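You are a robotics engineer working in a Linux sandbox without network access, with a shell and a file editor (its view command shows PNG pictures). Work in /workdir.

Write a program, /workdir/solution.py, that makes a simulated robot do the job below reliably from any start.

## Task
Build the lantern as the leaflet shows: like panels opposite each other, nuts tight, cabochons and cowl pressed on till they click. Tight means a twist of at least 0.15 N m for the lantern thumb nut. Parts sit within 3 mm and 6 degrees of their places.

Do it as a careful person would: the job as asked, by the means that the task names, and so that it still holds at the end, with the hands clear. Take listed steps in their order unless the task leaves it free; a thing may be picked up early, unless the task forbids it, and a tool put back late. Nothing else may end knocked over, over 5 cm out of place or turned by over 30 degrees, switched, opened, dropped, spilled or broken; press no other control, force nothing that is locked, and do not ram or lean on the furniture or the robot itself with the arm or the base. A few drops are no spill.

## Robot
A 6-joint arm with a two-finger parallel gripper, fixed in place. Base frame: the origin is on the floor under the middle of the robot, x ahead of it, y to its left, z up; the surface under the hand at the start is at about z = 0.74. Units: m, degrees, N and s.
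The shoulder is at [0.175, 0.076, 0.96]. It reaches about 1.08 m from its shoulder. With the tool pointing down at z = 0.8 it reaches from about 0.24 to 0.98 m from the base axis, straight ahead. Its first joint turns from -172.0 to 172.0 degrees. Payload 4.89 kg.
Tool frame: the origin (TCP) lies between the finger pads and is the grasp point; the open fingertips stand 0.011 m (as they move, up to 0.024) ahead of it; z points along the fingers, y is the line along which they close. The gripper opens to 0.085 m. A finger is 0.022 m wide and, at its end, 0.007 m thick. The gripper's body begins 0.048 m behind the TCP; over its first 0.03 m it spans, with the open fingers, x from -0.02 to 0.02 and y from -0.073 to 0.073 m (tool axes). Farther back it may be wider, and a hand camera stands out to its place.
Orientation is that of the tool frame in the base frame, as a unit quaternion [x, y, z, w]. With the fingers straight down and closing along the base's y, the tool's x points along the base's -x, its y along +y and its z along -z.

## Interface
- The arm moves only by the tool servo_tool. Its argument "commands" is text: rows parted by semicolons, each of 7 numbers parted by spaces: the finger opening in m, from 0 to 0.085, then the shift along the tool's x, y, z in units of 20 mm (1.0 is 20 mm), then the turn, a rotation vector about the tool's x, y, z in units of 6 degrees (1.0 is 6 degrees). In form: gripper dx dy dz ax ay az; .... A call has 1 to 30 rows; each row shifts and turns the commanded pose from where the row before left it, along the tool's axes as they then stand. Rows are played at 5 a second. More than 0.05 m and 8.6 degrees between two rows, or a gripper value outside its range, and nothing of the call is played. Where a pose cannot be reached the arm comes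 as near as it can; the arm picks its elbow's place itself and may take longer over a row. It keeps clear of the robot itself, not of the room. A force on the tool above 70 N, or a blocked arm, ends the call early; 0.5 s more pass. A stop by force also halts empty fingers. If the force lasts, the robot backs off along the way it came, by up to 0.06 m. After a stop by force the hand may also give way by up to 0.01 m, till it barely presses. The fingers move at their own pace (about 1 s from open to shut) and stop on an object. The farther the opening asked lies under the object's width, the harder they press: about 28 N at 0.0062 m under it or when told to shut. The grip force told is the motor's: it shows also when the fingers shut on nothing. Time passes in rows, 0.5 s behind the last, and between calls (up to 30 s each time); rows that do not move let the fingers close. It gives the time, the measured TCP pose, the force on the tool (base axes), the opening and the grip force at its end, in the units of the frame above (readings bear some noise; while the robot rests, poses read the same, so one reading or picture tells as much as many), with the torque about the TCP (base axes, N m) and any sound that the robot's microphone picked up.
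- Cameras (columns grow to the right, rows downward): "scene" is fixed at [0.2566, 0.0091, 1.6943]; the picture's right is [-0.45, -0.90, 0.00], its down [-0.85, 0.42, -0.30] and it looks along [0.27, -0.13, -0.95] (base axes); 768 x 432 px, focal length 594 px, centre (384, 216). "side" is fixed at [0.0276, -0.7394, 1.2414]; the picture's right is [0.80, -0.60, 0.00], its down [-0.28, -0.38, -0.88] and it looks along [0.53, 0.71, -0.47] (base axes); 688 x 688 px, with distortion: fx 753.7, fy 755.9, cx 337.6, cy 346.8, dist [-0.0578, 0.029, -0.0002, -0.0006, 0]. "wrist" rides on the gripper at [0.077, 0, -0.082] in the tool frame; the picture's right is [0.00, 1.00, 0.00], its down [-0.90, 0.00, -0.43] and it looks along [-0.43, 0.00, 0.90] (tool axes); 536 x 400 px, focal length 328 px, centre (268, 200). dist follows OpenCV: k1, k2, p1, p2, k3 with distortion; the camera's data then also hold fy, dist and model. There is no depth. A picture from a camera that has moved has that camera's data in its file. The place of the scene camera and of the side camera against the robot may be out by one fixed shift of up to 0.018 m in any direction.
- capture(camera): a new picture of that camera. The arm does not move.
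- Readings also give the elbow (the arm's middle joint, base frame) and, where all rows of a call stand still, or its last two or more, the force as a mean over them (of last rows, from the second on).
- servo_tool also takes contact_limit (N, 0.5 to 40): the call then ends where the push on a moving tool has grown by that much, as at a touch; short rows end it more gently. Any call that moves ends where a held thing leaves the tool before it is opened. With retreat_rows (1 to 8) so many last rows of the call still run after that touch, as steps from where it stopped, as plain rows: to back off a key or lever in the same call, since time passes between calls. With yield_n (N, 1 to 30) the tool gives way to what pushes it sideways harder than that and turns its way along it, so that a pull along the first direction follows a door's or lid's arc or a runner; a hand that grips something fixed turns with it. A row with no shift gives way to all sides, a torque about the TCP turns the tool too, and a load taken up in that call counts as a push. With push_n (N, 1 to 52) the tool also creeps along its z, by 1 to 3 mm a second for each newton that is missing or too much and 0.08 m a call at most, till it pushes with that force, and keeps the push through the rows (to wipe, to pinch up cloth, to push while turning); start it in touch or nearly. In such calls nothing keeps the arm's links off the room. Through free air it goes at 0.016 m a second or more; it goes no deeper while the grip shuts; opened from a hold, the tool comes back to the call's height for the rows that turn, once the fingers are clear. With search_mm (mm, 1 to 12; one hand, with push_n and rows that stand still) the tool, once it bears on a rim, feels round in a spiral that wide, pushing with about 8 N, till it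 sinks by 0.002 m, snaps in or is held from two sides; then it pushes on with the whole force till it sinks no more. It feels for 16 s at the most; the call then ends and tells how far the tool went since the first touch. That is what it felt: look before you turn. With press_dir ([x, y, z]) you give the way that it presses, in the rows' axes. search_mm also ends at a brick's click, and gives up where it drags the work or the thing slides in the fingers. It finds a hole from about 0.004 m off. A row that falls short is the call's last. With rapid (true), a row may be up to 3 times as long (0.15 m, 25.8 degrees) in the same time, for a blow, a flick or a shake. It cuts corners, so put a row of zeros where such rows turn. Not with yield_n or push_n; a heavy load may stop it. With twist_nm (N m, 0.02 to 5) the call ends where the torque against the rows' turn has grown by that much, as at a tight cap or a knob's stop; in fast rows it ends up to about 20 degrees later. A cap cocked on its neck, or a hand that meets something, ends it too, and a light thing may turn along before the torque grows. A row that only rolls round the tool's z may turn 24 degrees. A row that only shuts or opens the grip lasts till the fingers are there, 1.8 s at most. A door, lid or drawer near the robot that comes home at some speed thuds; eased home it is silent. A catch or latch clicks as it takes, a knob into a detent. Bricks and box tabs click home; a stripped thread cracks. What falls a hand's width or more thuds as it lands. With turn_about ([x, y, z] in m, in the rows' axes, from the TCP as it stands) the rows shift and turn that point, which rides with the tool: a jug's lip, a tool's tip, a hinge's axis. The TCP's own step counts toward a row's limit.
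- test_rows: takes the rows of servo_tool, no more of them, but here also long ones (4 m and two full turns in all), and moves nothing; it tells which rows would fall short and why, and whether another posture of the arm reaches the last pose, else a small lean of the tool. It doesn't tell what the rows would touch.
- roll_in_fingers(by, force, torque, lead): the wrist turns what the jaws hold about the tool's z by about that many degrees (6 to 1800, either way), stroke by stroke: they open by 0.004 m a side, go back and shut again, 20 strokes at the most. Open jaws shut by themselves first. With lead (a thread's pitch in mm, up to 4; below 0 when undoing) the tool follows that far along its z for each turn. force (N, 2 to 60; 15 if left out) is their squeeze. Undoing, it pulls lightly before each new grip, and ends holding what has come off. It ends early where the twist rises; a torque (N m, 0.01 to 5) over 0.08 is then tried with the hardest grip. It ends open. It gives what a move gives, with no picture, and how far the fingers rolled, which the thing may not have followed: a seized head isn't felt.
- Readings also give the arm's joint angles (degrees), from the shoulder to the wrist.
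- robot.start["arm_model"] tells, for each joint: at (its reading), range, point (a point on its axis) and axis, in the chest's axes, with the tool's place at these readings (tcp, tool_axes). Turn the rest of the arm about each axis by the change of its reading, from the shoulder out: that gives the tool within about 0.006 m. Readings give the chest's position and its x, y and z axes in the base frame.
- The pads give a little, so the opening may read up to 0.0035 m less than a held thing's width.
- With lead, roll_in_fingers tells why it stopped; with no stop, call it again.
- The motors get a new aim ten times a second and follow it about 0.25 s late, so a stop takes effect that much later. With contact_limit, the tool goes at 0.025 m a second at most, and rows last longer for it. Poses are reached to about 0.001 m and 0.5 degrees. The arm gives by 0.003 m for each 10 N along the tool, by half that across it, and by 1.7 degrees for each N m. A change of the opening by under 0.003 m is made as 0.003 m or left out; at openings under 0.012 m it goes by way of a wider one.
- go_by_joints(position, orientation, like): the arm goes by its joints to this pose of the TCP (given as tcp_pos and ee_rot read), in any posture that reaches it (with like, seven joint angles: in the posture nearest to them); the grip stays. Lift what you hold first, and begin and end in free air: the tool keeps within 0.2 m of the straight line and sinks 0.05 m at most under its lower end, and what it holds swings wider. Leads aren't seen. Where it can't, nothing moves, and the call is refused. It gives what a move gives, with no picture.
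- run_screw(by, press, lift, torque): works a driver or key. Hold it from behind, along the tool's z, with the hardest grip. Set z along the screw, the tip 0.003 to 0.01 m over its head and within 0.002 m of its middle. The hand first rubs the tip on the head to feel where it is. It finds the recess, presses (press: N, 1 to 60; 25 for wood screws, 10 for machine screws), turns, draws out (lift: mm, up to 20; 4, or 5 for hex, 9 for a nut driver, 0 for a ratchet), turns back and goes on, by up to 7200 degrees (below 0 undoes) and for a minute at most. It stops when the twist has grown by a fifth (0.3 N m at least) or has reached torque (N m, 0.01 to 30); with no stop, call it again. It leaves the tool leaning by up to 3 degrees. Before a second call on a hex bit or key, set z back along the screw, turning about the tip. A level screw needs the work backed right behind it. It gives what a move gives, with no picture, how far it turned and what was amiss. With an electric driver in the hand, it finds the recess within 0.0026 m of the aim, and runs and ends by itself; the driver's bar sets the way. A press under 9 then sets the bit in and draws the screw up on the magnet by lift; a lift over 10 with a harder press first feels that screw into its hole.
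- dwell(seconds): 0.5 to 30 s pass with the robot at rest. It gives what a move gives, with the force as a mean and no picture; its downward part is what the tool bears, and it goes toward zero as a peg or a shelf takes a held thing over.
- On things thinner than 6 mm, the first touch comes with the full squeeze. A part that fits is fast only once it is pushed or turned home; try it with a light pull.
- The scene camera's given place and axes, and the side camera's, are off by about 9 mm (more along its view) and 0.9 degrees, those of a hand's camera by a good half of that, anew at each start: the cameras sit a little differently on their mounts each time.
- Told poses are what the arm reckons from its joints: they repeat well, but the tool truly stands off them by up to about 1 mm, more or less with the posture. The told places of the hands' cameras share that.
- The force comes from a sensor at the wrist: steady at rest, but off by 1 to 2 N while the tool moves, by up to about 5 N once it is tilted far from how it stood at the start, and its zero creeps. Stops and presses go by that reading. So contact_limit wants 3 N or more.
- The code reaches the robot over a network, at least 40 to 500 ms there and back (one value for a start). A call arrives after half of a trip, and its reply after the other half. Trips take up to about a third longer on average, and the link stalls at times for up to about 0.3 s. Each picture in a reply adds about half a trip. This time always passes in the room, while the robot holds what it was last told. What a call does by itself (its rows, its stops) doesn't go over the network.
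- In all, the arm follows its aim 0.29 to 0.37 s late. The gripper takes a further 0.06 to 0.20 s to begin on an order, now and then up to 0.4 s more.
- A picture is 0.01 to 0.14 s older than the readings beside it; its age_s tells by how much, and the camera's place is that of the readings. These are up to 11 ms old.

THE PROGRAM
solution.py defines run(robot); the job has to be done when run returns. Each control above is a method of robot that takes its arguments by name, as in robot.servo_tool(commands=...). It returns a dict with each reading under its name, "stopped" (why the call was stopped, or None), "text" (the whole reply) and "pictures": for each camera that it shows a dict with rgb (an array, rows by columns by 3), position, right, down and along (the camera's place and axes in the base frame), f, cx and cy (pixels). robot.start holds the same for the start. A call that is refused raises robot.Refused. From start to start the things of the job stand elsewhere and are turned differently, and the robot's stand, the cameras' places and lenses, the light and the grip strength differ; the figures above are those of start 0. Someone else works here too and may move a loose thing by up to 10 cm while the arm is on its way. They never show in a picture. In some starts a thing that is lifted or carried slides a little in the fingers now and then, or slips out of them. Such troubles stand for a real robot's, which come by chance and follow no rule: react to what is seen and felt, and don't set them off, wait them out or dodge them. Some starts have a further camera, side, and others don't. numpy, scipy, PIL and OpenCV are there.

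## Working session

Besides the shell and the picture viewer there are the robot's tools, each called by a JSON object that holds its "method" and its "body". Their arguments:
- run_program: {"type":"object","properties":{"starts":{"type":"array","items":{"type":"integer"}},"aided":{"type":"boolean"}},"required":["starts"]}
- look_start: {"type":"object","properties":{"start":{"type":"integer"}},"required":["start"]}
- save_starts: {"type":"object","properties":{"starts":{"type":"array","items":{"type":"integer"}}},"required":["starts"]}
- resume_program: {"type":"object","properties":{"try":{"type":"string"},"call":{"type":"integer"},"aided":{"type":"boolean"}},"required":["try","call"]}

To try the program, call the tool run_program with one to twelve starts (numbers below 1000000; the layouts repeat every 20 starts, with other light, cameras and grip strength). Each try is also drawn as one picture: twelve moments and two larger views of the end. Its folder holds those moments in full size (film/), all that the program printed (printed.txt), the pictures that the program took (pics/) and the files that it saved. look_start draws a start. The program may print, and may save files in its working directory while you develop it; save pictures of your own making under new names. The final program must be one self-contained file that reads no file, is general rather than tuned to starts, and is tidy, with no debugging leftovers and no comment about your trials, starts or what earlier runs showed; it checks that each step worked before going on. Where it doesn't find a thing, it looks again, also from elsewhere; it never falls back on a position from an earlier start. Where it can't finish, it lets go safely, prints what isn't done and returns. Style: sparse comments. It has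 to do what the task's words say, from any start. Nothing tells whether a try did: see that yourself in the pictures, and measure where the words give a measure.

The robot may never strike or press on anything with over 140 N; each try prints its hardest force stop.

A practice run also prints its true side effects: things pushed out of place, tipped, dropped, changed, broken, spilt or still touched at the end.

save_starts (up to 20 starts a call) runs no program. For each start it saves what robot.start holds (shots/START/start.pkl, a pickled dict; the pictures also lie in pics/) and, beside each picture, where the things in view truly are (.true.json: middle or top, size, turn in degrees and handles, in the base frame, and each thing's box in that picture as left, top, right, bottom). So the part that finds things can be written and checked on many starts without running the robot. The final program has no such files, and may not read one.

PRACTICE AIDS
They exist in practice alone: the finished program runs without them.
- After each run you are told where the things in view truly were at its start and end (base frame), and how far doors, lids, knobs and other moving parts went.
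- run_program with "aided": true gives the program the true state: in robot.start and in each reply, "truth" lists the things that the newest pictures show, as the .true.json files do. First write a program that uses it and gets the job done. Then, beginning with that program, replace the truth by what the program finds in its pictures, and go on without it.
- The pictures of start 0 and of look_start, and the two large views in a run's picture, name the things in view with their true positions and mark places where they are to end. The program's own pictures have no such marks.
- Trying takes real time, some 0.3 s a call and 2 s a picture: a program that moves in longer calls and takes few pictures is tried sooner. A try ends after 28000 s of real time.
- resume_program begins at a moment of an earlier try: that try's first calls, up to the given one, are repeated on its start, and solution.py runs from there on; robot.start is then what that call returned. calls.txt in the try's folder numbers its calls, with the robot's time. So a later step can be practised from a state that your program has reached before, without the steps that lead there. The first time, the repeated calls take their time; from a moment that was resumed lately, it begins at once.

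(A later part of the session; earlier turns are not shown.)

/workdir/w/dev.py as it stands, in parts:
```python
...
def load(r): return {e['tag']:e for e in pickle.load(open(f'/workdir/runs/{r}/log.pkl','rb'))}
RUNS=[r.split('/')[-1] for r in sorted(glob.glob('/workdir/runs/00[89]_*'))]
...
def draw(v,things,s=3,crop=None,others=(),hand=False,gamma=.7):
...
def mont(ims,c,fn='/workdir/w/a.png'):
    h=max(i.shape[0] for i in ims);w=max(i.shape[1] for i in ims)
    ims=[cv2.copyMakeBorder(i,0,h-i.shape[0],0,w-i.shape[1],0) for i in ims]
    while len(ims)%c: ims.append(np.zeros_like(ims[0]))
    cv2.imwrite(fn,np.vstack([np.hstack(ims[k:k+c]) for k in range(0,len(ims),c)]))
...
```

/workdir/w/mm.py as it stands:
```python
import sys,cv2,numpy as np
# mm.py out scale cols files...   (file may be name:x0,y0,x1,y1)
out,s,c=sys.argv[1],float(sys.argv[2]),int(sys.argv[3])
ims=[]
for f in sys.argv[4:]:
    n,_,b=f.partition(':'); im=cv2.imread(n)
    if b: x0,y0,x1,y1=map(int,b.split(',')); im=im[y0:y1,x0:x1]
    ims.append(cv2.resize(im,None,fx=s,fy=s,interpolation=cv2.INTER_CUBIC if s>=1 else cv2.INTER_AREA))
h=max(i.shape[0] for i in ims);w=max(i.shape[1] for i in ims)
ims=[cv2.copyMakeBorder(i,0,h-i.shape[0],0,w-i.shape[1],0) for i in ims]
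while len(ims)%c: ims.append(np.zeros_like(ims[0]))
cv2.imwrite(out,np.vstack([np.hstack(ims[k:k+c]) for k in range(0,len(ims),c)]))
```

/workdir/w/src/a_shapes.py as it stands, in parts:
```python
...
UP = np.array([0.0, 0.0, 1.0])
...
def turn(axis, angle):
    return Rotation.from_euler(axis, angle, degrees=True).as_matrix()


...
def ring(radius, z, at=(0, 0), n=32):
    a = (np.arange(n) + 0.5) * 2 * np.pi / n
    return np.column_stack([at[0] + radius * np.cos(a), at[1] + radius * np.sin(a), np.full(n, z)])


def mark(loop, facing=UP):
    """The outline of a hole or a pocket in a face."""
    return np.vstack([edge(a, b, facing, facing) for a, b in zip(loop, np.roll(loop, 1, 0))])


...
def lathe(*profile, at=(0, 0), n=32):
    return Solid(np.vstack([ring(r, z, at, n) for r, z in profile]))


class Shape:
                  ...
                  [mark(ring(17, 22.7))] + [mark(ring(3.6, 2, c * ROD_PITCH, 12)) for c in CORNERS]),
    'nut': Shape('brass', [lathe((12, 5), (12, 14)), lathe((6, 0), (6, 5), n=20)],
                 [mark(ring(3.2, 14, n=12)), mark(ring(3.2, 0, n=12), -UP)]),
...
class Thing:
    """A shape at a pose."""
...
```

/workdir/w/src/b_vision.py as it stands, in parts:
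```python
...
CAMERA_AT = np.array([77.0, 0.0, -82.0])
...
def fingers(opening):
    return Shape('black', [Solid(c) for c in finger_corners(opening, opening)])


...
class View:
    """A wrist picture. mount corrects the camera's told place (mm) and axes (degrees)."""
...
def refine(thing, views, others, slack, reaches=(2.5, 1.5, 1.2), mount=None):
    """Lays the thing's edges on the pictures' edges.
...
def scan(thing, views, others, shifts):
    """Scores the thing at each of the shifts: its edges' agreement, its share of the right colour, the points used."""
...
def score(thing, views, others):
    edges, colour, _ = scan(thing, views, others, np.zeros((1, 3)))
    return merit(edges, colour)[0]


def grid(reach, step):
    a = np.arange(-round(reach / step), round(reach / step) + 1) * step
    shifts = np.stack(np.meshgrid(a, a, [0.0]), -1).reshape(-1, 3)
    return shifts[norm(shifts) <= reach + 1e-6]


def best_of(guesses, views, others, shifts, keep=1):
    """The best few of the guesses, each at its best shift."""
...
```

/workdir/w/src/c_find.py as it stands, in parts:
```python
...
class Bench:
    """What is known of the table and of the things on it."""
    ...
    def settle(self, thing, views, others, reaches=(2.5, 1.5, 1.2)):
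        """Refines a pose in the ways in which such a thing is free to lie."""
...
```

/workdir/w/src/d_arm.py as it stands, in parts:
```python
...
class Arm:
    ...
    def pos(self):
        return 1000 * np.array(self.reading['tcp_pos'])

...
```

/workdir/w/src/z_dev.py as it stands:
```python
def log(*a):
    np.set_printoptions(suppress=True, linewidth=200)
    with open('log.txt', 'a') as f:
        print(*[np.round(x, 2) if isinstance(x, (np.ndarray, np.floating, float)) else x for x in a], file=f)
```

View /workdir/w/a.png

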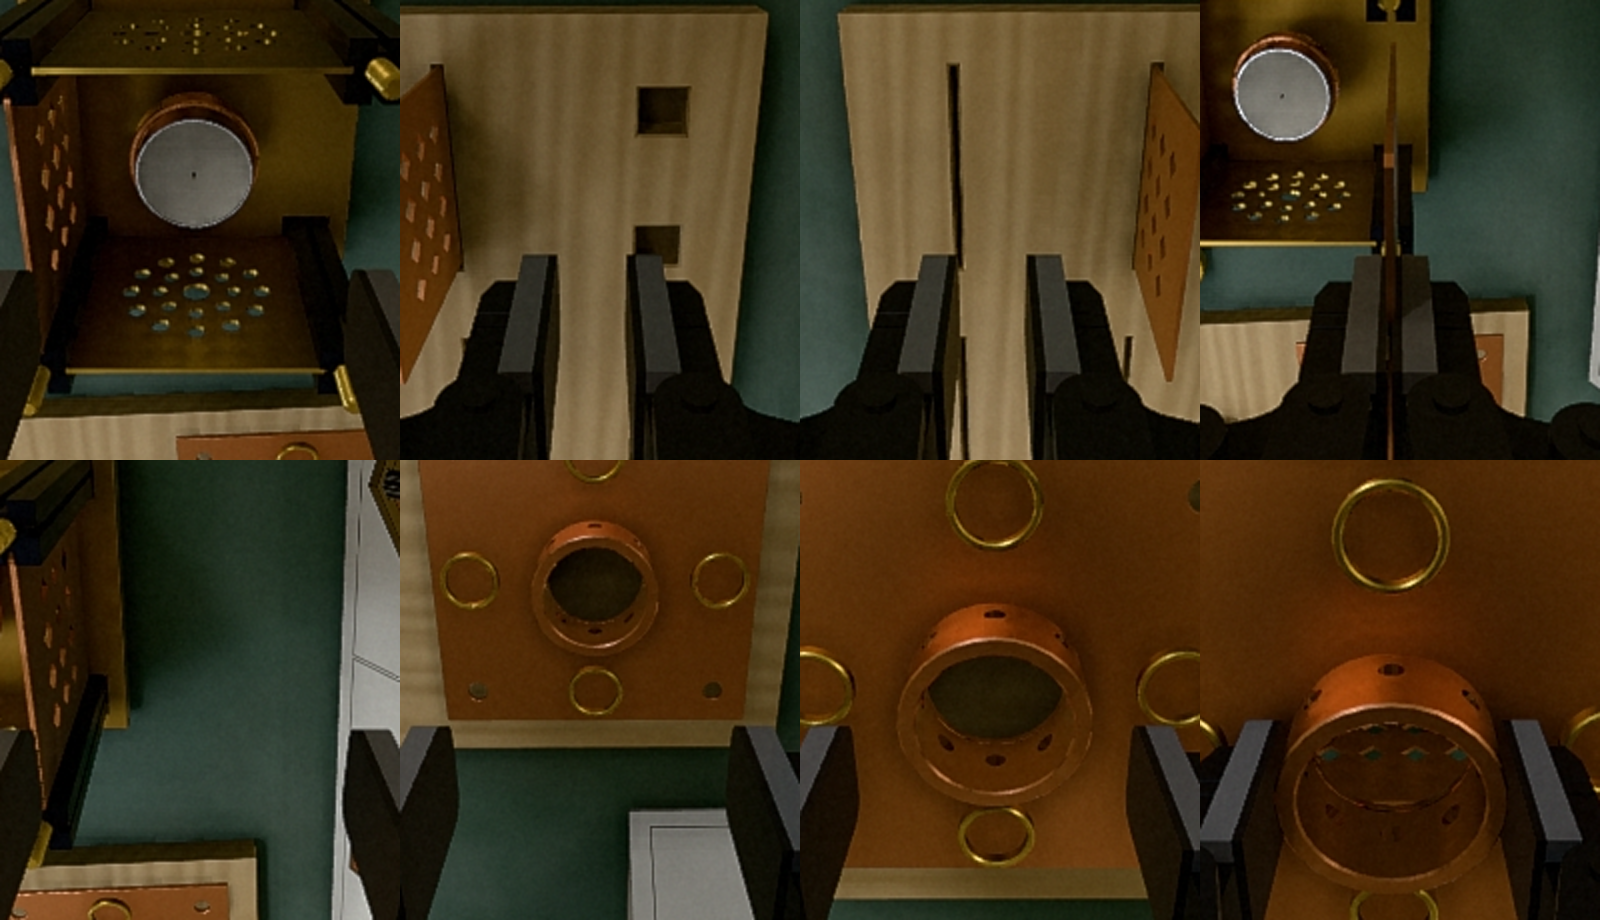

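```bash
cd /workdir/w; cat > ann.py <<'E'
# ann.py run [from-pattern] : prints the log with picture file names
import sys,glob,os
r='/workdir/runs/'+sys.argv[1]
pics=sorted(glob.glob(r+'/pics/*_wrist.png'),key=lambda f:int(os.path.basename(f).split('_')[0]))
pics=[p for p in pics if not os.path.basename(p).startswith('000')]
k=0
for l in open(r+'/log.txt'):
    l=l.rstrip()
    if l.startswith('look'):
        l+=' #'+(os.path.basename(pics[k]).split('_')[0] if k<len(pics) else '?'); k+=1
    print(l[:200])
E
python ann.py 011_start2 | grep -A45 '== nut' | head -50
```

```text
== nut 494.1
look 35.7 #282
  confirm nut [ 472.81 -207.42  739.95] [-0.49 -1.49 -0.04] 0.0 0.65
look 35.7 #284
  confirm nut [ 472.71 -207.52  739.86] [-0.1  -0.09 -0.09] 0.0 0.62
  at grasp [-0.01 -0.28  0.41] [74.89  0.11] 36
  held [-0.31  0.   26.54] 23.5 24.1
look 23.5 #292
  hold 0.19 1.5 0.32
  lantern [ 0.28 -0.14  0.  ] -0.26 0.7
  over [-0.85 -0.06 18.79] [42.06  0.  ]
  lowered 11.9 [0.15 0.04] [1.4, -0.1, 0.5] stopped in row 8: the force on the tool changed by
look 23.5 #296
  hold 0.28 1.0 0.34
  SEARCHED -2.4 [-2.45 -0.96] stopped in row 5: it sank and bears again, or is held from two sides; the commanded pose is now the measured one
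  lowered -2.4 [0. 0.] [1.3, -0.8, 0.3]
  rolled 1120.0 None 1.2 [-177.82   -0.45] 592.6
  rolled 900.0 None 3.2 [-178.17   -0.67] 655.6
  rolled 900.0 None 6.0 [-178.28   -0.33] 718.0
  rolled 900.0 None 8.0 [-178.4    -0.44] 786.1
SETBACK the thumb nut did not come tight 786.1
look 84.7 #309
look 84.7 #311
look 84.7 #313
  found nut [505.7  -53.69 855.26] 180 0.5
look 35.7 #315
  confirm nut [ 412.51 -264.24  754.35] [-0.14 -0.05  0.02] 0.0 0.62
look 35.7 #317
  confirm nut [ 412.52 -264.12  754.37] [0.01 0.12 0.02] 0.0 0.56
  at grasp [0.18 0.62 0.5 ] [0.11 0.11] 36
  held [ 0.15  0.   26.63] 24.1 23.9
look 24.1 #324
  hold 0.42 0.5 0.43
  lantern [ 0.1  -0.19  0.  ] -0.18 0.73
  over [ 0.72 -0.11 19.7 ] [-3.12  0.  ]
  lowered 14.2 [-0.18 -0.31] [1.4, 0.1, 0.4] stopped in row 7: the force on the tool changed by
look 24.1 #329
  hold 0.46 1.0 0.49
  SEARCHED 13.9 [2.52 0.59] None
  lowered 12.9 [ 0.  -0.1] [0.9, -0.3, -1.0] stopped in row 4: the force on the tool changed by
look 24.1 #332
  hold 0.19 -1.5 0.43
  SEARCHED 11.5 [5.62 1.99] None
  lowered 9.7 [ 0.8 -0.2] [0.7, -0.6, -0.8] stopped in row 6: the force on the tool changed by
look 24.1 #335
  hold -0.06 17.0 0.24
```

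```bash
cd /workdir/runs/011_start2/pics; python ../../../w/mm.py /workdir/w/a.png 2 4 282_wrist.png:168,100,368,330 284_wrist.png:168,100,368,330 292_wrist.png:168,100,368,330 296_wrist.png:168,100,368,330 309_wrist.png:168,100,368,330 311_wrist.png:168,100,368,330 313_wrist.png:168,100,368,330 324_wrist.png:168,100,368,330
```

```text
(no output)
```

View /workdir/w/a.png

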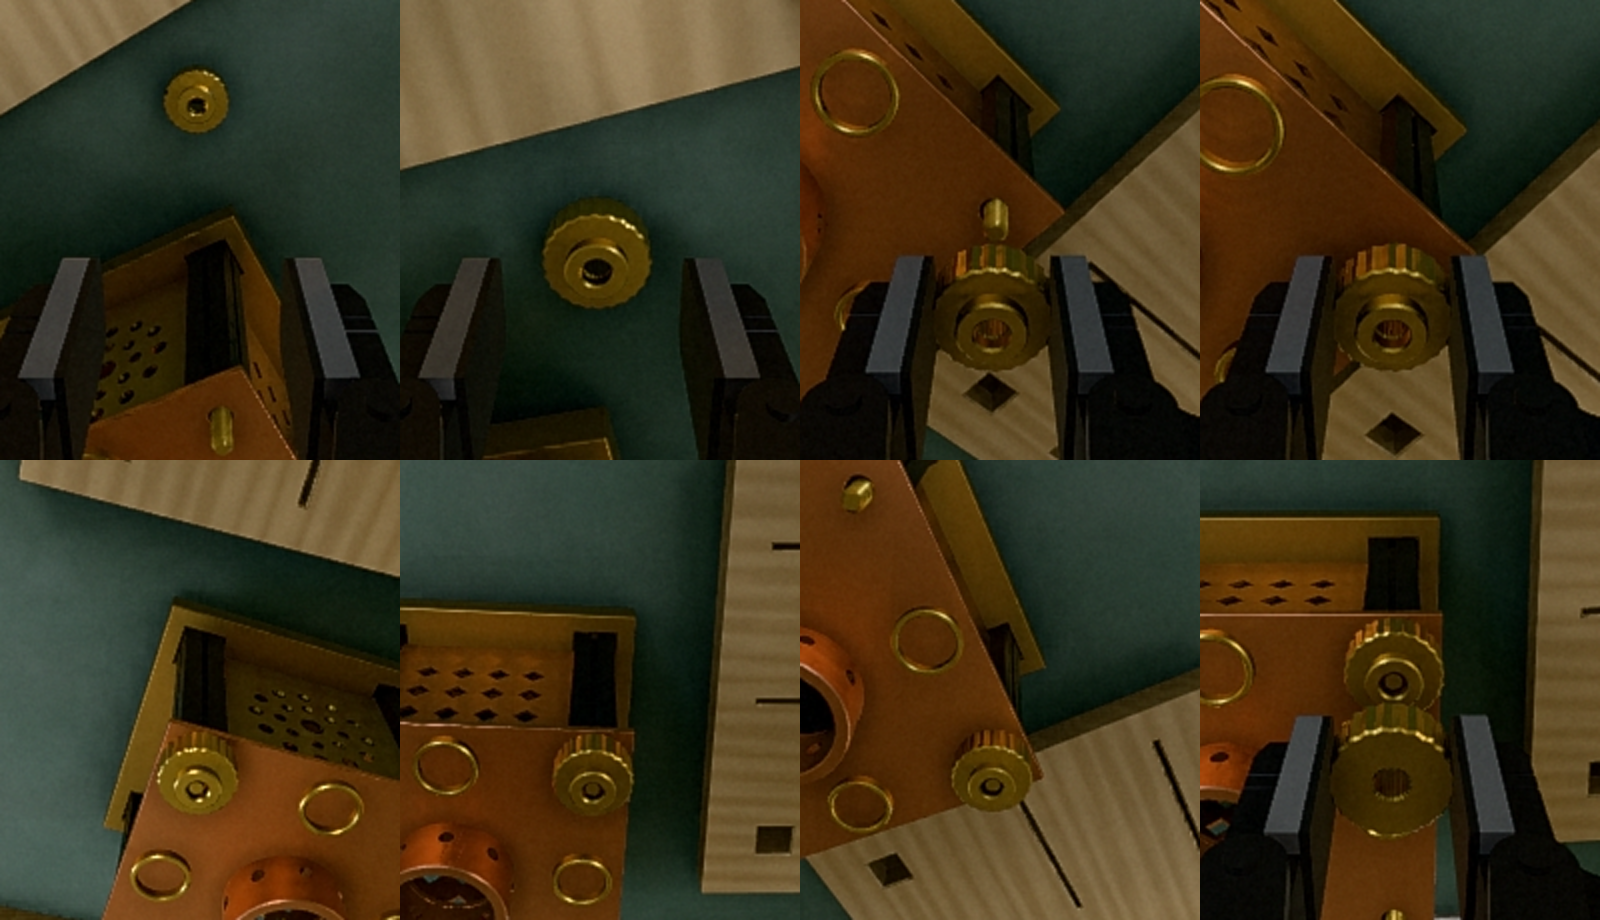

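```bash
cd /workdir/w; python ann.py 011_start15 | grep -A60 '== nut' | tail -42; python ann.py 011_start15 | grep 'found nut\|mount'; ls ../runs/011_start15/pics | tail -8;  cat ../runs/011_start15/pics/003_wrist.json; ls ../shots | tr '\n' ' '
```

```text
look 60.4 #334
  lantern [-0.04 -0.01  0.  ] -0.29 0.74
  in place 0.5 0.52 0.85
== nut 824.1
look 36.4 #337
  confirm nut [ 495.18 -460.17  754.08] [-0.12  0.57  0.04] 0.0 0.64
look 36.4 #339
  confirm nut [ 495.3  -460.32  754.16] [ 0.12 -0.15  0.08] 0.0 0.57
  at grasp [-0.3  -0.28  0.71] [-0. -0.] 36
  held [-0.26  0.   26.94] 24.0 30.1
look 24.0 #346
  hold 0.37 -0.5 0.39
  lantern [ 0.06 -0.48  0.  ] 0.21 0.75
  over [-0.24  0.45 20.1 ] [1.37 0.  ]
  lowered 6.4 [-0.24 -0.35] [0.0, 0.6, 0.3] stopped in row 12: the force on the tool changed b
  rolled 1090.0 None -1.9 [171.05   0.61] 909.9
  rolled 900.0 None -3.5 [170.6   -0.27] 970.9
  rolled 204.0 the twist at the wrist rose to the torque asked for -3.3 [-50.67  -0.71] 1004.3
look 60.4 #358
  lantern [-0.37  0.01  0.  ] -0.12 0.69
  in place 0.0 0.51 0.97
== nut 1008.9
look 85.2 #360
look 85.2 #362
look 85.2 #364
  close look [ 485.43 -104.75  745.6 ] 43.97 0.63
SETBACK there is no room to take the thumb nut 1017.0
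look 85.2 #368
look 85.2 #370
look 85.2 #372
  close look [ 485.53 -104.63  745.43] 44.08 0.63
SETBACK there is no room to take the thumb nut 1031.7
look 85.2 #375
look 85.2 #377
look 85.2 #379
  close look [ 485.61 -104.59  745.75] 44.41 0.63
SETBACK there is no room to take the thumb nut 1046.8
look 85.2 #382
look 85.2 #384
look 85.2 #386
  close look [ 485.41 -104.62  745.75] 44.62 0.64
SETBACK there is no room to take the thumb nut 1062.4
mount [ 2.7  -0.57  6.84 -0.16  0.06 -0.2 ] [ 567.13 -222.79  754.37] 1.1
  found nut [ 404.83 -356.94  754.2 ] 0 0.79
  found nut [ 473.59 -407.53  754.04] 0 0.78
  found nut [ 495.3  -460.74  754.05] 0 0.77
  found nut [ 485.91 -104.62  744.66] 43 0.76
379_wrist.json
379_wrist.png
382_wrist.json
382_wrist.png
384_wrist.json
384_wrist.png
386_wrist.json
386_wrist.png
{"position": [0.3433, 0.1808, 1.1614], "right": [-0.0005, 1.0, 0.0002], "down": [0.9021, 0.0004, 0.4315], "along": [0.4315, 0.0005, -0.9021], "f": 327.8, "cx": 268.0, "cy": 200.0, "age_s": 0.027}0 1 10 11 12 13 14 15 16 17 18 19 2 3 4 5 6 7 8 9 
```

View /workdir/runs/011_start15/film.png

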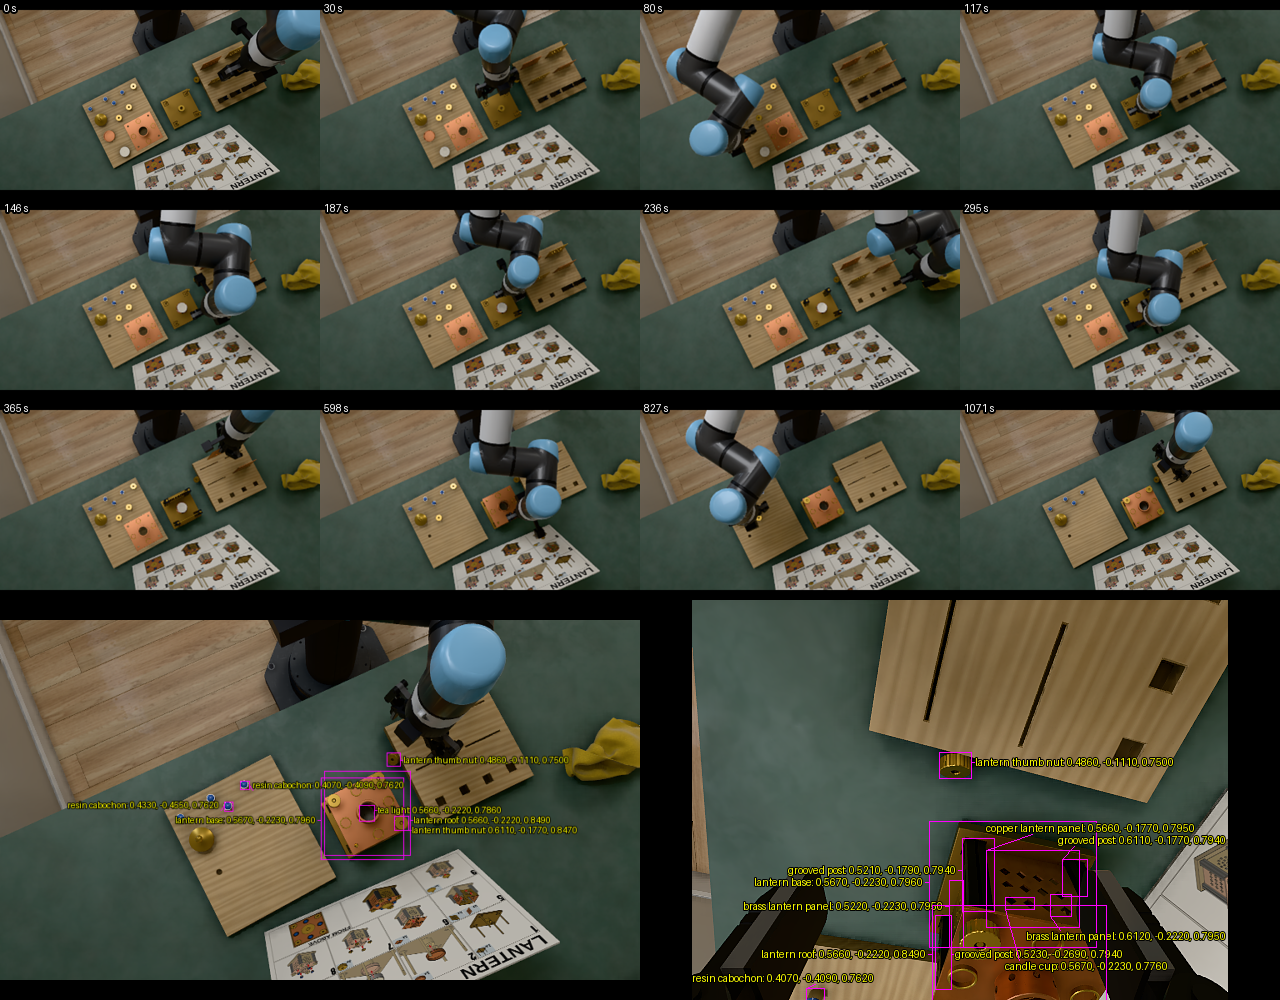

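```bash
cd /workdir/w; cat > dev2.py <<'E'
import json,os,re,subprocess
exec(open('/workdir/w/dev.py').read())
for f in sorted(glob.glob('/workdir/w/src/[d-e]_*.py')): exec(compile(open(f).read(),f,'exec'))
def log(*a): print(*[np.round(x, 2) if isinstance(x, (np.ndarray, np.floating, float)) else x for x in a])
def runlog(run): return subprocess.run(['python','/workdir/w/ann.py',run],capture_output=True,text=True).stdout.splitlines()
def nums(s): return np.array([float(x) for x in re.findall(r'-?\d+\.?\d*(?:e-?\d+)?',s)])
def runmount(run):
    for l in runlog(run):
        if l.startswith('mount'): n=nums(l); return n[:6],Thing('base',n[6:9],turn('z',n[9]))
def pview(run,num,mount,width):
    f=f'/workdir/runs/{run}/pics/{num}_wrist'
    p=json.load(open(f+'.json')); p['rgb']=cv2.imread(f+'.png')[:,:,::-1].copy()
    A=np.array([p[k] for k in ('right','down','along')]).T
    T=np.array([[0,1,0],[-0.903,0,-0.43],[-0.43,0,0.903]]).T
    rot=Rotation.from_matrix(A@np.linalg.inv(T)).as_matrix()
    hand=Thing('hand',1000*np.array(p['position'])-rot@CAMERA_AT,rot,fingers(round(width)))
    v=View(p,mount,hand); v.rgb=p['rgb']; v.tag=str(num); return v
def looks(run):
    return [(l.split('#')[1],float(l.split()[1])) for l in runlog(run) if l.startswith('look')]
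E
cat > t8.py <<'E'
exec(open('/workdir/w/dev2.py').read())
b=Bench()
for run in ['011_start0','011_start2','011_start15']:
    mount,base=runmount(run); L=runlog(run); b.table=base.pos[2]-14
    for i,l in enumerate(L):
        if 'confirm nut' in l:
            n=nums(l); lk=L[i-1]; v=pview(run,lk.split('#')[1],mount,float(lk.split()[1]))
            up=Thing('nut',n[:3]); dn=Thing('nut',n[:3]+14*UP,turn('y',180))
            r=[]
            for t in (up,dn):
                t=b.settle(t,[v],[]); r.append(score(t,[v],[]))
            boss=Thing('nut',t.pos,t.rot,Shape('brass',[lathe((6,0),(6,5),n=20)]))
            print(run,v.tag,np.round(r,2),round(scan(boss,[v],[],np.zeros((1,3)))[0][0],2))
    vs=[pview(run,n,mount,w) for n,w in looks(run)[:12]]
    for l in L[:40]:
        if 'found nut' in l:
            n=nums(l); up=Thing('nut',n[:3]); dn=Thing('nut',n[:3]+14*UP,turn('y',180))
            print('  survey',n[:3],[round(score(b.settle(t,vs,[]),vs,[]),2) for t in (up,dn)])
E
export OMP_NUM_THREADS=1 OPENBLAS_NUM_THREADS=1; python t8.py
```

```text
011_start0 295 [0.75 0.55] 0.11
011_start0 297 [0.7  0.24] 0.04
011_start0 321 [0.62 0.43] 0.13
011_start0 323 [0.59 0.23] 0.03
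011_start0 349 [0.6  0.43] 0.12
011_start0 352 [0.51 0.25] 0.01
011_start0 373 [0.59 0.41] 0.1
011_start0 375 [0.51 0.24] 0.01
  survey [499.26 -29.76 739.58] [np.float64(0.81), np.float64(0.6)]
  survey [ 384.23 -240.42  753.53] [np.float64(0.76), np.float64(0.51)]
  survey [ 427.28 -317.62  753.1 ] [np.float64(0.73), np.float64(0.56)]
  survey [ 427.36 -371.59  753.23] [np.float64(0.72), np.float64(0.54)]
011_start2 282 [0.65 0.6 ] 0.27
011_start2 284 [0.65 0.43] 0.3
011_start2 315 [0.62 0.44] 0.13
011_start2 317 [0.57 0.28] 0.03
011_start2 353 [0.6  0.44] 0.14
011_start2 355 [0.53 0.22] -0.0
011_start2 389 [0.61 0.43] 0.15
011_start2 391 [0.56 0.25] 0.02
  survey [ 412.65 -264.19  754.33] [np.float64(0.76), np.float64(0.59)]
  survey [ 478.74 -318.13  754.31] [np.float64(0.77), np.float64(0.59)]
  survey [ 454.69 -366.16  754.38] [np.float64(0.76), np.float64(0.57)]
  survey [ 473.3  -205.94  739.99] [np.float64(0.77), np.float64(0.74)]
011_start15 287 [0.62 0.44] 0.1
011_start15 289 [0.57 0.25] 0.0
011_start15 312 [0.62 0.43] 0.14
011_start15 314 [0.6  0.28] 0.01
011_start15 337 [0.63 0.44] 0.15
011_start15 339 [0.57 0.23] 0.0
  survey [ 404.83 -356.94  754.2 ] [np.float64(0.75), np.float64(0.6)]
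  survey [ 473.59 -407.53  754.04] [np.float64(0.75), np.float64(0.59)]
  survey [ 495.3  -460.74  754.05] [np.float64(0.74), np.float64(0.57)]
  survey [ 485.91 -104.62  744.66] [np.float64(0.02), np.float64(0.08)]
```

```bash
cd /workdir/w; cat > t9.py <<'E'
exec(open('/workdir/w/dev2.py').read())
b=Bench(); run='011_start2'
mount,base=runmount(run)
p=np.array([472.71,-207.52,739.86])
ims=[]
for n in ('282','284'):
    v=pview(run,n,mount,35.7)
    up=Thing('nut',p); dn=Thing('nut',p+14*UP,turn('y',180))
    dn=b.settle(dn,[v],[]); print(dn.pos)
    for t in ([],[up],[dn]): ims.append(draw(v,t,6,(p+7*UP,40)))
mont(ims,3)
E
python t9.py
```

```text
[ 473.5  -206.16  753.92]
[ 472.53 -207.21  753.86]
```

View /workdir/w/a.png

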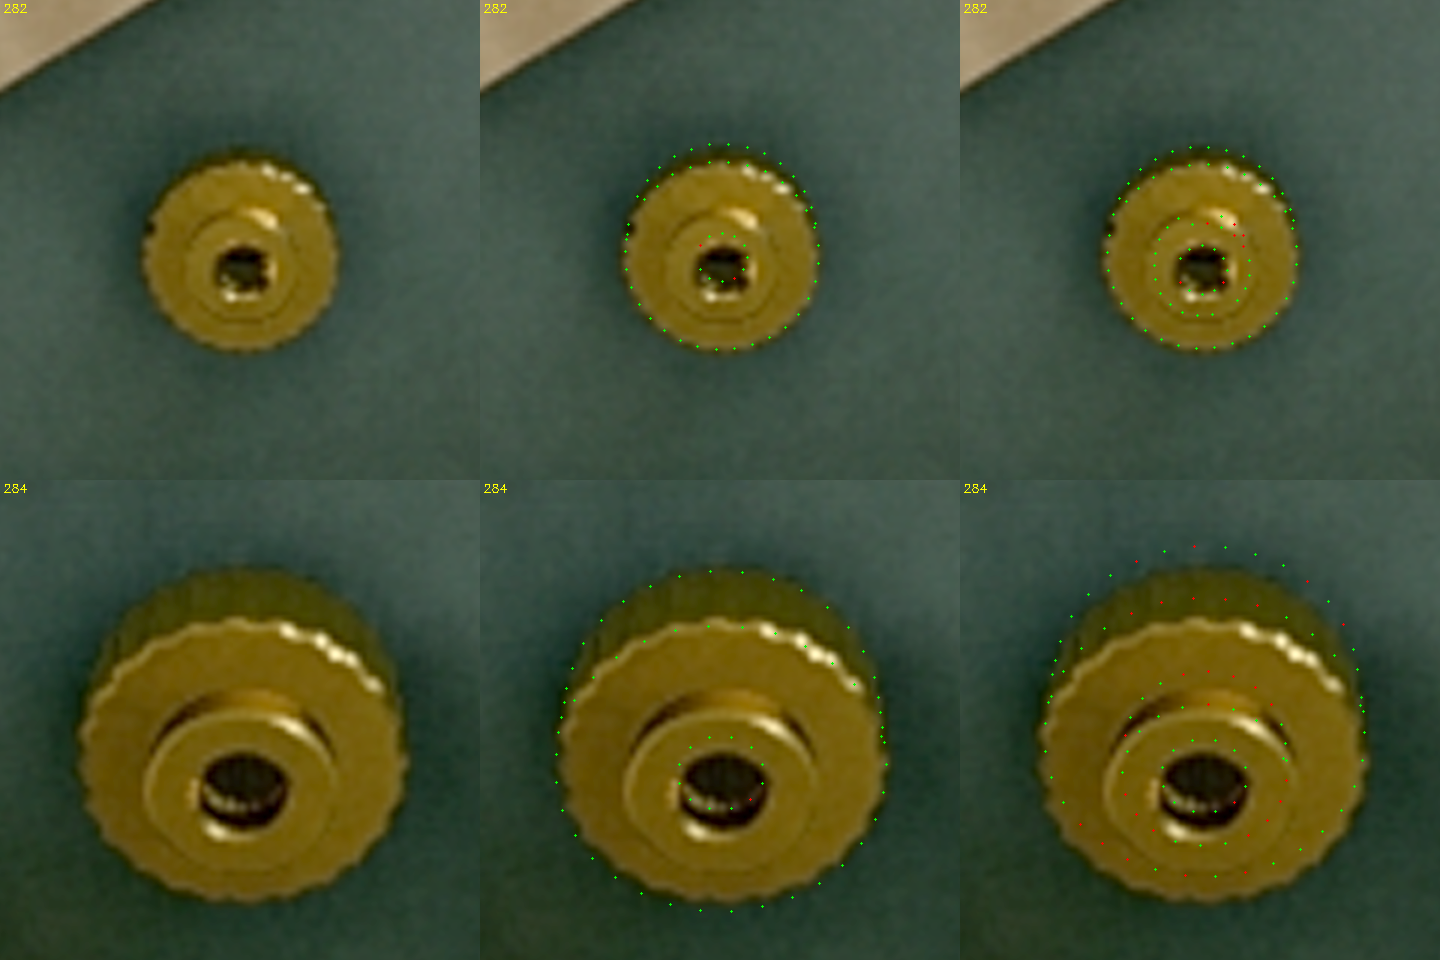

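```bash
cd /workdir/w; cat > t9.py <<'E'
exec(open('/workdir/w/dev2.py').read())
b=Bench(); run='011_start2'
mount,base=runmount(run)
p=np.array([472.71,-207.52,739.86])
vs=[pview(run,n,mount,35.7) for n in ('282','284')]
vs2=[pview(run,n,mount,84.7) for n in ('309','311','313')]+[pview(run,'324',mount,24)]
res=[]
for rb in (6.5,6.8,7,7.3):
  for hb in (3,3.5,4,4.5,5):
    for H in (13,14):
     for R in (11.7,12):
      sh=Shape('brass',[lathe((R,hb),(R,H)),lathe((rb,0),(rb,hb),n=20)],[mark(ring(3.2,H,n=12)),mark(ring(3.2,0,n=12),-UP)])
      sc=0
      for V,q in ((vs,p),(vs2,np.array([505.7,-53.69,840.6]))):
        dn=Thing('nut',q+H*UP,turn('y',180),sh)
        dn=best_of([dn],V,[],grid(3,.5))[0]
        dn=refine(dn,V,[],[2,2,1,0,0,0]); s=score(dn,V,[]); sc+=s
        if V is vs: s1=s; keep=dn
      res.append((round(sc,3),round(s1,3),rb,hb,H,R,keep))
res.sort(key=lambda r:-r[0])
for r in res[:10]: print(r[:-1],r[-1].pos)
mont([draw(v,[res[0][-1]],6,(p+7*UP,40)) for v in vs],2)
E
python t9.py
```

```text
(np.float64(1.169), np.float64(0.641), 6.5, 3, 13, 12) [ 473.16 -206.11  753.2 ]
(np.float64(1.166), np.float64(0.634), 6.5, 3.5, 14, 12) [ 473.05 -206.35  754.23]
(np.float64(1.163), np.float64(0.631), 6.5, 3, 14, 12) [ 473.15 -206.39  753.88]
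(np.float64(1.157), np.float64(0.633), 6.8, 3.5, 14, 12) [ 473.04 -206.3   754.17]
(np.float64(1.156), np.float64(0.639), 6.5, 4, 14, 12) [ 473.07 -206.27  754.47]
(np.float64(1.156), np.float64(0.63), 6.8, 3, 14, 12) [ 473.08 -206.4   754.07]
(np.float64(1.154), np.float64(0.635), 6.5, 3.5, 13, 12) [ 473.14 -206.17  753.73]
(np.float64(1.153), np.float64(0.633), 7, 3.5, 14, 12) [ 473.   -206.26  754.11]
(np.float64(1.15), np.float64(0.631), 7, 3, 14, 12) [ 473.02 -206.31  754.03]
(np.float64(1.149), np.float64(0.637), 7, 4, 14, 12) [ 473.03 -206.23  754.28]
```

View /workdir/w/a.png

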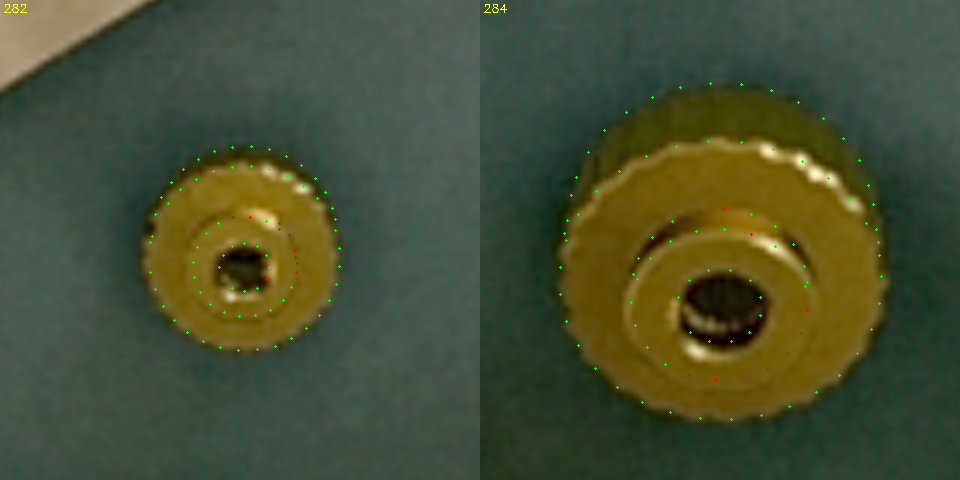

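```bash
cd /workdir/w; sed -i "s/\[lathe((12, 5), (12, 14)), lathe((6, 0), (6, 5), n=20)\]/[lathe((12, 4), (12, 14)), lathe((6.8, 0), (6.8, 4), n=20)]/" src/a_shapes.py; cat > t8.py <<'E'
exec(open('/workdir/w/dev2.py').read())
b=Bench()
BOSS=Shape('brass',[lathe((6.8,0),(6.8,4),n=20)])
def test(p,vs):
    up=Thing('nut',p); dn=Thing('nut',p+14*UP,turn('y',180)); r=[]
    for t in (up,dn):
        t=b.settle(best_of([t],vs,[],grid(3,.6))[0],vs,[]); r.append(score(t,vs,[]))
    boss=Thing('nut',t.pos,t.rot,BOSS)
    return np.round(r,2),round(r[0]-r[1],2),round(scan(boss,vs,[],np.zeros((1,3)))[0][0],2)
for run in ['011_start0','011_start2','011_start15']:
    mount,base=runmount(run); L=runlog(run); b.table=base.pos[2]-14; prev=[]
    for i,l in enumerate(L):
        if 'confirm nut' in l:
            n=nums(l); lk=L[i-1]; v=pview(run,lk.split('#')[1],mount,float(lk.split()[1]))
            prev=prev+[v] if len(prev)==1 else [v]
            print(run,v.tag,test(n[:3],[v]),test(n[:3],prev) if len(prev)==2 else '')
    vs=[pview(run,n,mount,w) for n,w in looks(run)[:12]]
    for l in L[:40]:
        if 'found nut' in l:
            n=nums(l); print('  survey',n[:3],test(n[:3],vs))
E
export OMP_NUM_THREADS=1 OPENBLAS_NUM_THREADS=1; python t8.py
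```

```text
011_start0 295 (array([0.74, 0.52]), np.float64(0.22), np.float64(0.04)) 
011_start0 297 (array([0.69, 0.42]), np.float64(0.27), np.float64(0.06)) (array([0.76, 0.48]), np.float64(0.28), np.float64(0.05))
011_start0 321 (array([0.62, 0.41]), np.float64(0.21), np.float64(0.05)) 
011_start0 323 (array([0.59, 0.33]), np.float64(0.26), np.float64(0.06)) (array([0.65, 0.38]), np.float64(0.27), np.float64(0.09))
011_start0 349 (array([0.6 , 0.41]), np.float64(0.19), np.float64(0.05)) 
011_start0 352 (array([0.49, 0.27]), np.float64(0.22), np.float64(0.08)) (array([0.58, 0.35]), np.float64(0.23), np.float64(0.14))
011_start0 373 (array([0.59, 0.38]), np.float64(0.21), np.float64(0.04)) 
011_start0 375 (array([0.51, 0.28]), np.float64(0.23), np.float64(0.06)) (array([0.59, 0.33]), np.float64(0.25), np.float64(0.04))
  survey [499.26 -29.76 739.58] (array([0.8 , 0.59]), np.float64(0.21), np.float64(0.25))
  survey [ 384.23 -240.42  753.53] (array([0.75, 0.53]), np.float64(0.22), np.float64(0.19))
  survey [ 427.28 -317.62  753.1 ] (array([0.73, 0.55]), np.float64(0.17), np.float64(0.27))
  survey [ 427.36 -371.59  753.23] (array([0.72, 0.54]), np.float64(0.18), np.float64(0.31))
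011_start2 282 (array([0.65, 0.58]), np.float64(0.07), np.float64(0.23)) 
011_start2 284 (array([0.63, 0.63]), np.float64(0.0), np.float64(0.39)) (array([0.69, 0.63]), np.float64(0.06), np.float64(0.35))
011_start2 315 (array([0.63, 0.4 ]), np.float64(0.23), np.float64(0.05)) 
011_start2 317 (array([0.57, 0.33]), np.float64(0.24), np.float64(0.06)) (array([0.64, 0.37]), np.float64(0.26), np.float64(0.1))
011_start2 353 (array([0.59, 0.4 ]), np.float64(0.2), np.float64(0.05)) 
011_start2 355 (array([0.52, 0.33]), np.float64(0.19), np.float64(0.07)) (array([0.6 , 0.39]), np.float64(0.22), np.float64(0.14))
011_start2 389 (array([0.61, 0.39]), np.float64(0.22), np.float64(0.08)) 
011_start2 391 (array([0.54, 0.35]), np.float64(0.2), np.float64(0.06)) (array([0.61, 0.4 ]), np.float64(0.21), np.float64(0.12))
  survey [ 412.65 -264.19  754.33] (array([0.76, 0.58]), np.float64(0.19), np.float64(0.28))
  survey [ 478.74 -318.13  754.31] (array([0.76, 0.58]), np.float64(0.18), np.float64(0.34))
  survey [ 454.69 -366.16  754.38] (array([0.76, 0.56]), np.float64(0.2), np.float64(0.3))
  survey [ 473.3  -205.94  739.99] (array([0.77, 0.72]), np.float64(0.05), np.float64(0.51))
011_start15 287 (array([0.62, 0.42]), np.float64(0.2), np.float64(0.06)) 
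011_start15 289 (array([0.55, 0.34]), np.float64(0.21), np.float64(0.07)) (array([0.64, 0.4 ]), np.float64(0.24), np.float64(0.12))
011_start15 312 (array([0.62, 0.41]), np.float64(0.21), np.float64(0.05)) 
011_start15 314 (array([0.6 , 0.36]), np.float64(0.24), np.float64(0.07)) (array([0.65, 0.39]), np.float64(0.26), np.float64(0.15))
011_start15 337 (array([0.63, 0.43]), np.float64(0.19), np.float64(0.09)) 
011_start15 339 (array([0.56, 0.34]), np.float64(0.22), np.float64(0.07)) (array([0.64, 0.39]), np.float64(0.24), np.float64(0.14))
  survey [ 404.83 -356.94  754.2 ] (array([0.75, 0.58]), np.float64(0.17), np.float64(0.21))
  survey [ 473.59 -407.53  754.04] (array([0.75, 0.57]), np.float64(0.19), np.float64(0.32))
  survey [ 495.3  -460.74  754.05] (array([0.73, 0.54]), np.float64(0.19), np.float64(0.35))
  survey [ 485.91 -104.62  744.66] (array([0.24, 0.31]), np.float64(-0.07), np.float64(0.1))
```

```bash
cd /workdir/w; grep -H 'SLID\|left the\|SETBACK' ../runs/01[01]_*/log.txt | cut -c1-150; cat > t10.py <<'E'
exec(open('/workdir/w/dev.py').read())
for r in RUNS:
    L=pickle.load(open(f'/workdir/runs/{r}/log.pkl','rb'))
    print(r,len(L),L[-1]['tag'], '|', ' / '.join(l.strip()[:110] for l in open(f'/workdir/runs/{r}/printed.txt').read().splitlines()[-2:]))
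E
python t10.py
```

```text
../runs/011_start0/log.txt:SETBACK the arm did not get there 1355.6
../runs/011_start0/log.txt:SETBACK the arm did not get there 1380.5
../runs/011_start0/log.txt:SETBACK the arm did not get there 1389.5
../runs/011_start0/log.txt:SETBACK the arm did not get there 1398.3
../runs/011_start15/log.txt:SETBACK there is no room to take the thumb nut 1017.0
../runs/011_start15/log.txt:SETBACK there is no room to take the thumb nut 1031.7
../runs/011_start15/log.txt:SETBACK there is no room to take the thumb nut 1046.8
../runs/011_start15/log.txt:SETBACK there is no room to take the thumb nut 1062.4
../runs/011_start2/log.txt:SETBACK the thumb nut did not come tight 786.1
../runs/011_start2/log.txt:  SLID [ 0.14 -0.07 42.75]
../runs/011_start2/log.txt:SETBACK the thumb nut did not come tight 1080.9
../runs/011_start2/log.txt:SETBACK the thumb nut did not come tight 1416.8
../runs/011_start2/log.txt:SETBACK the arm did not get there 1458.2
008_start1 104 end | END brass lantern panel [0.508, 0.084, 0.785] [0.512, 0.084, 0.785] -95.0 5 / END lantern thumb nut [0.53, -0.416, 0.761] [0.528, -0.362, 0.761] -88.0 0
008_start2 97 end | END copper lantern panel [0.526, 0.172, 0.785] [0.53, 0.172, 0.785] -90.0 4 / END lantern thumb nut [0.473, -0.206, 0.747] [0.473, -0.206, 0.747] 40.0 180
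008_start3 102 end | STOP mv [ 0.552  -0.044   0.8298] err [-0.3 -0.1 13.4] stopped in row 4: the force on the tool changed by as m / STOP mv [0.632  0.063  0.8298] err [-0.2  0.8 13.7] stopped in row 4: the force on the tool changed by as much
008_start4 104 end | END brass lantern panel [0.495, 0.1, 0.785] [0.499, 0.101, 0.785] -91.0 4 / END copper lantern panel [0.497, 0.214, 0.785] [0.501, 0.214, 0.785] -91.0 4
008_start5 104 end | END brass lantern panel [0.526, 0.058, 0.785] [0.53, 0.058, 0.785] -90.0 4 / END copper lantern panel [0.456, 0.058, 0.785] [0.46, 0.059, 0.785] -90.0 4
008_start6 102 end | END copper lantern panel [0.531, 0.054, 0.785] [0.535, 0.053, 0.785] -94.0 4 / END copper lantern panel [0.608, 0.164, 0.785] [0.612, 0.163, 0.785] -94.0 4
009_start10 97 light16_scene | OUT light16 434.6 [[30, 25, 16, -27.0, 0, 0.022], [31, 25, 198, -27.0, 0, 0.022], [316, -5, 198, -27.0, 0, 0.0
009_start11 107 end | 
009_start12 107 end | SLIP nut18 681.4 [[0, 0, 18, -90.0, 0, 0.024], [0, 0, 22, -90.0, 0, 0.024], [0, -2, 22, -90.0, 0, 0.024], [0,  / STOP stopped in row 8: the force on the tool changed by
009_start13 107 end | 
009_start15 102 end | END lantern thumb nut [0.486, -0.111, 0.75] [0.486, -0.111, 0.75] 75.0 44 / END lantern thumb nut [0.473, -0.408, 0.761] [0.492, -0.384, 0.761] -85.0 0
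009_start19 107 end | SLIP post1 86.2 [[-1, -1, 35, -96.0, 0, 0.016], [0, -1, 34, -96.0, 0, 0.016], [1, -1, 35, -96.0, 0, 0.016], [- / SLIP light16 455.2 [[-1, 1, 18, -78.0, 0, 0.0372], [-1, 0, 18, -78.0, 0, 0.0372], [-1, -1, 17, -78.0, 0, 0.037
009_start21 107 end | 
009_start7 107 end | STOP stopped in row 7: the force on the tool changed by / END lantern thumb nut [0.628, -0.364, 0.761] [0.628, -0.358, 0.761] -90.0 0
009_start8 107 end | STOP stopped in row 7: the force on the tool changed by
009_start9 107 end | SLIP post13 457.8 [[1, 0, 34, -97.0, 0, 0.0159], [1, -1, 42, -97.0, 0, 0.0159], [1, 0, 42, -97.0, 0, 0.0159],  / STOP stopped in row 8: the force on the tool changed by
```

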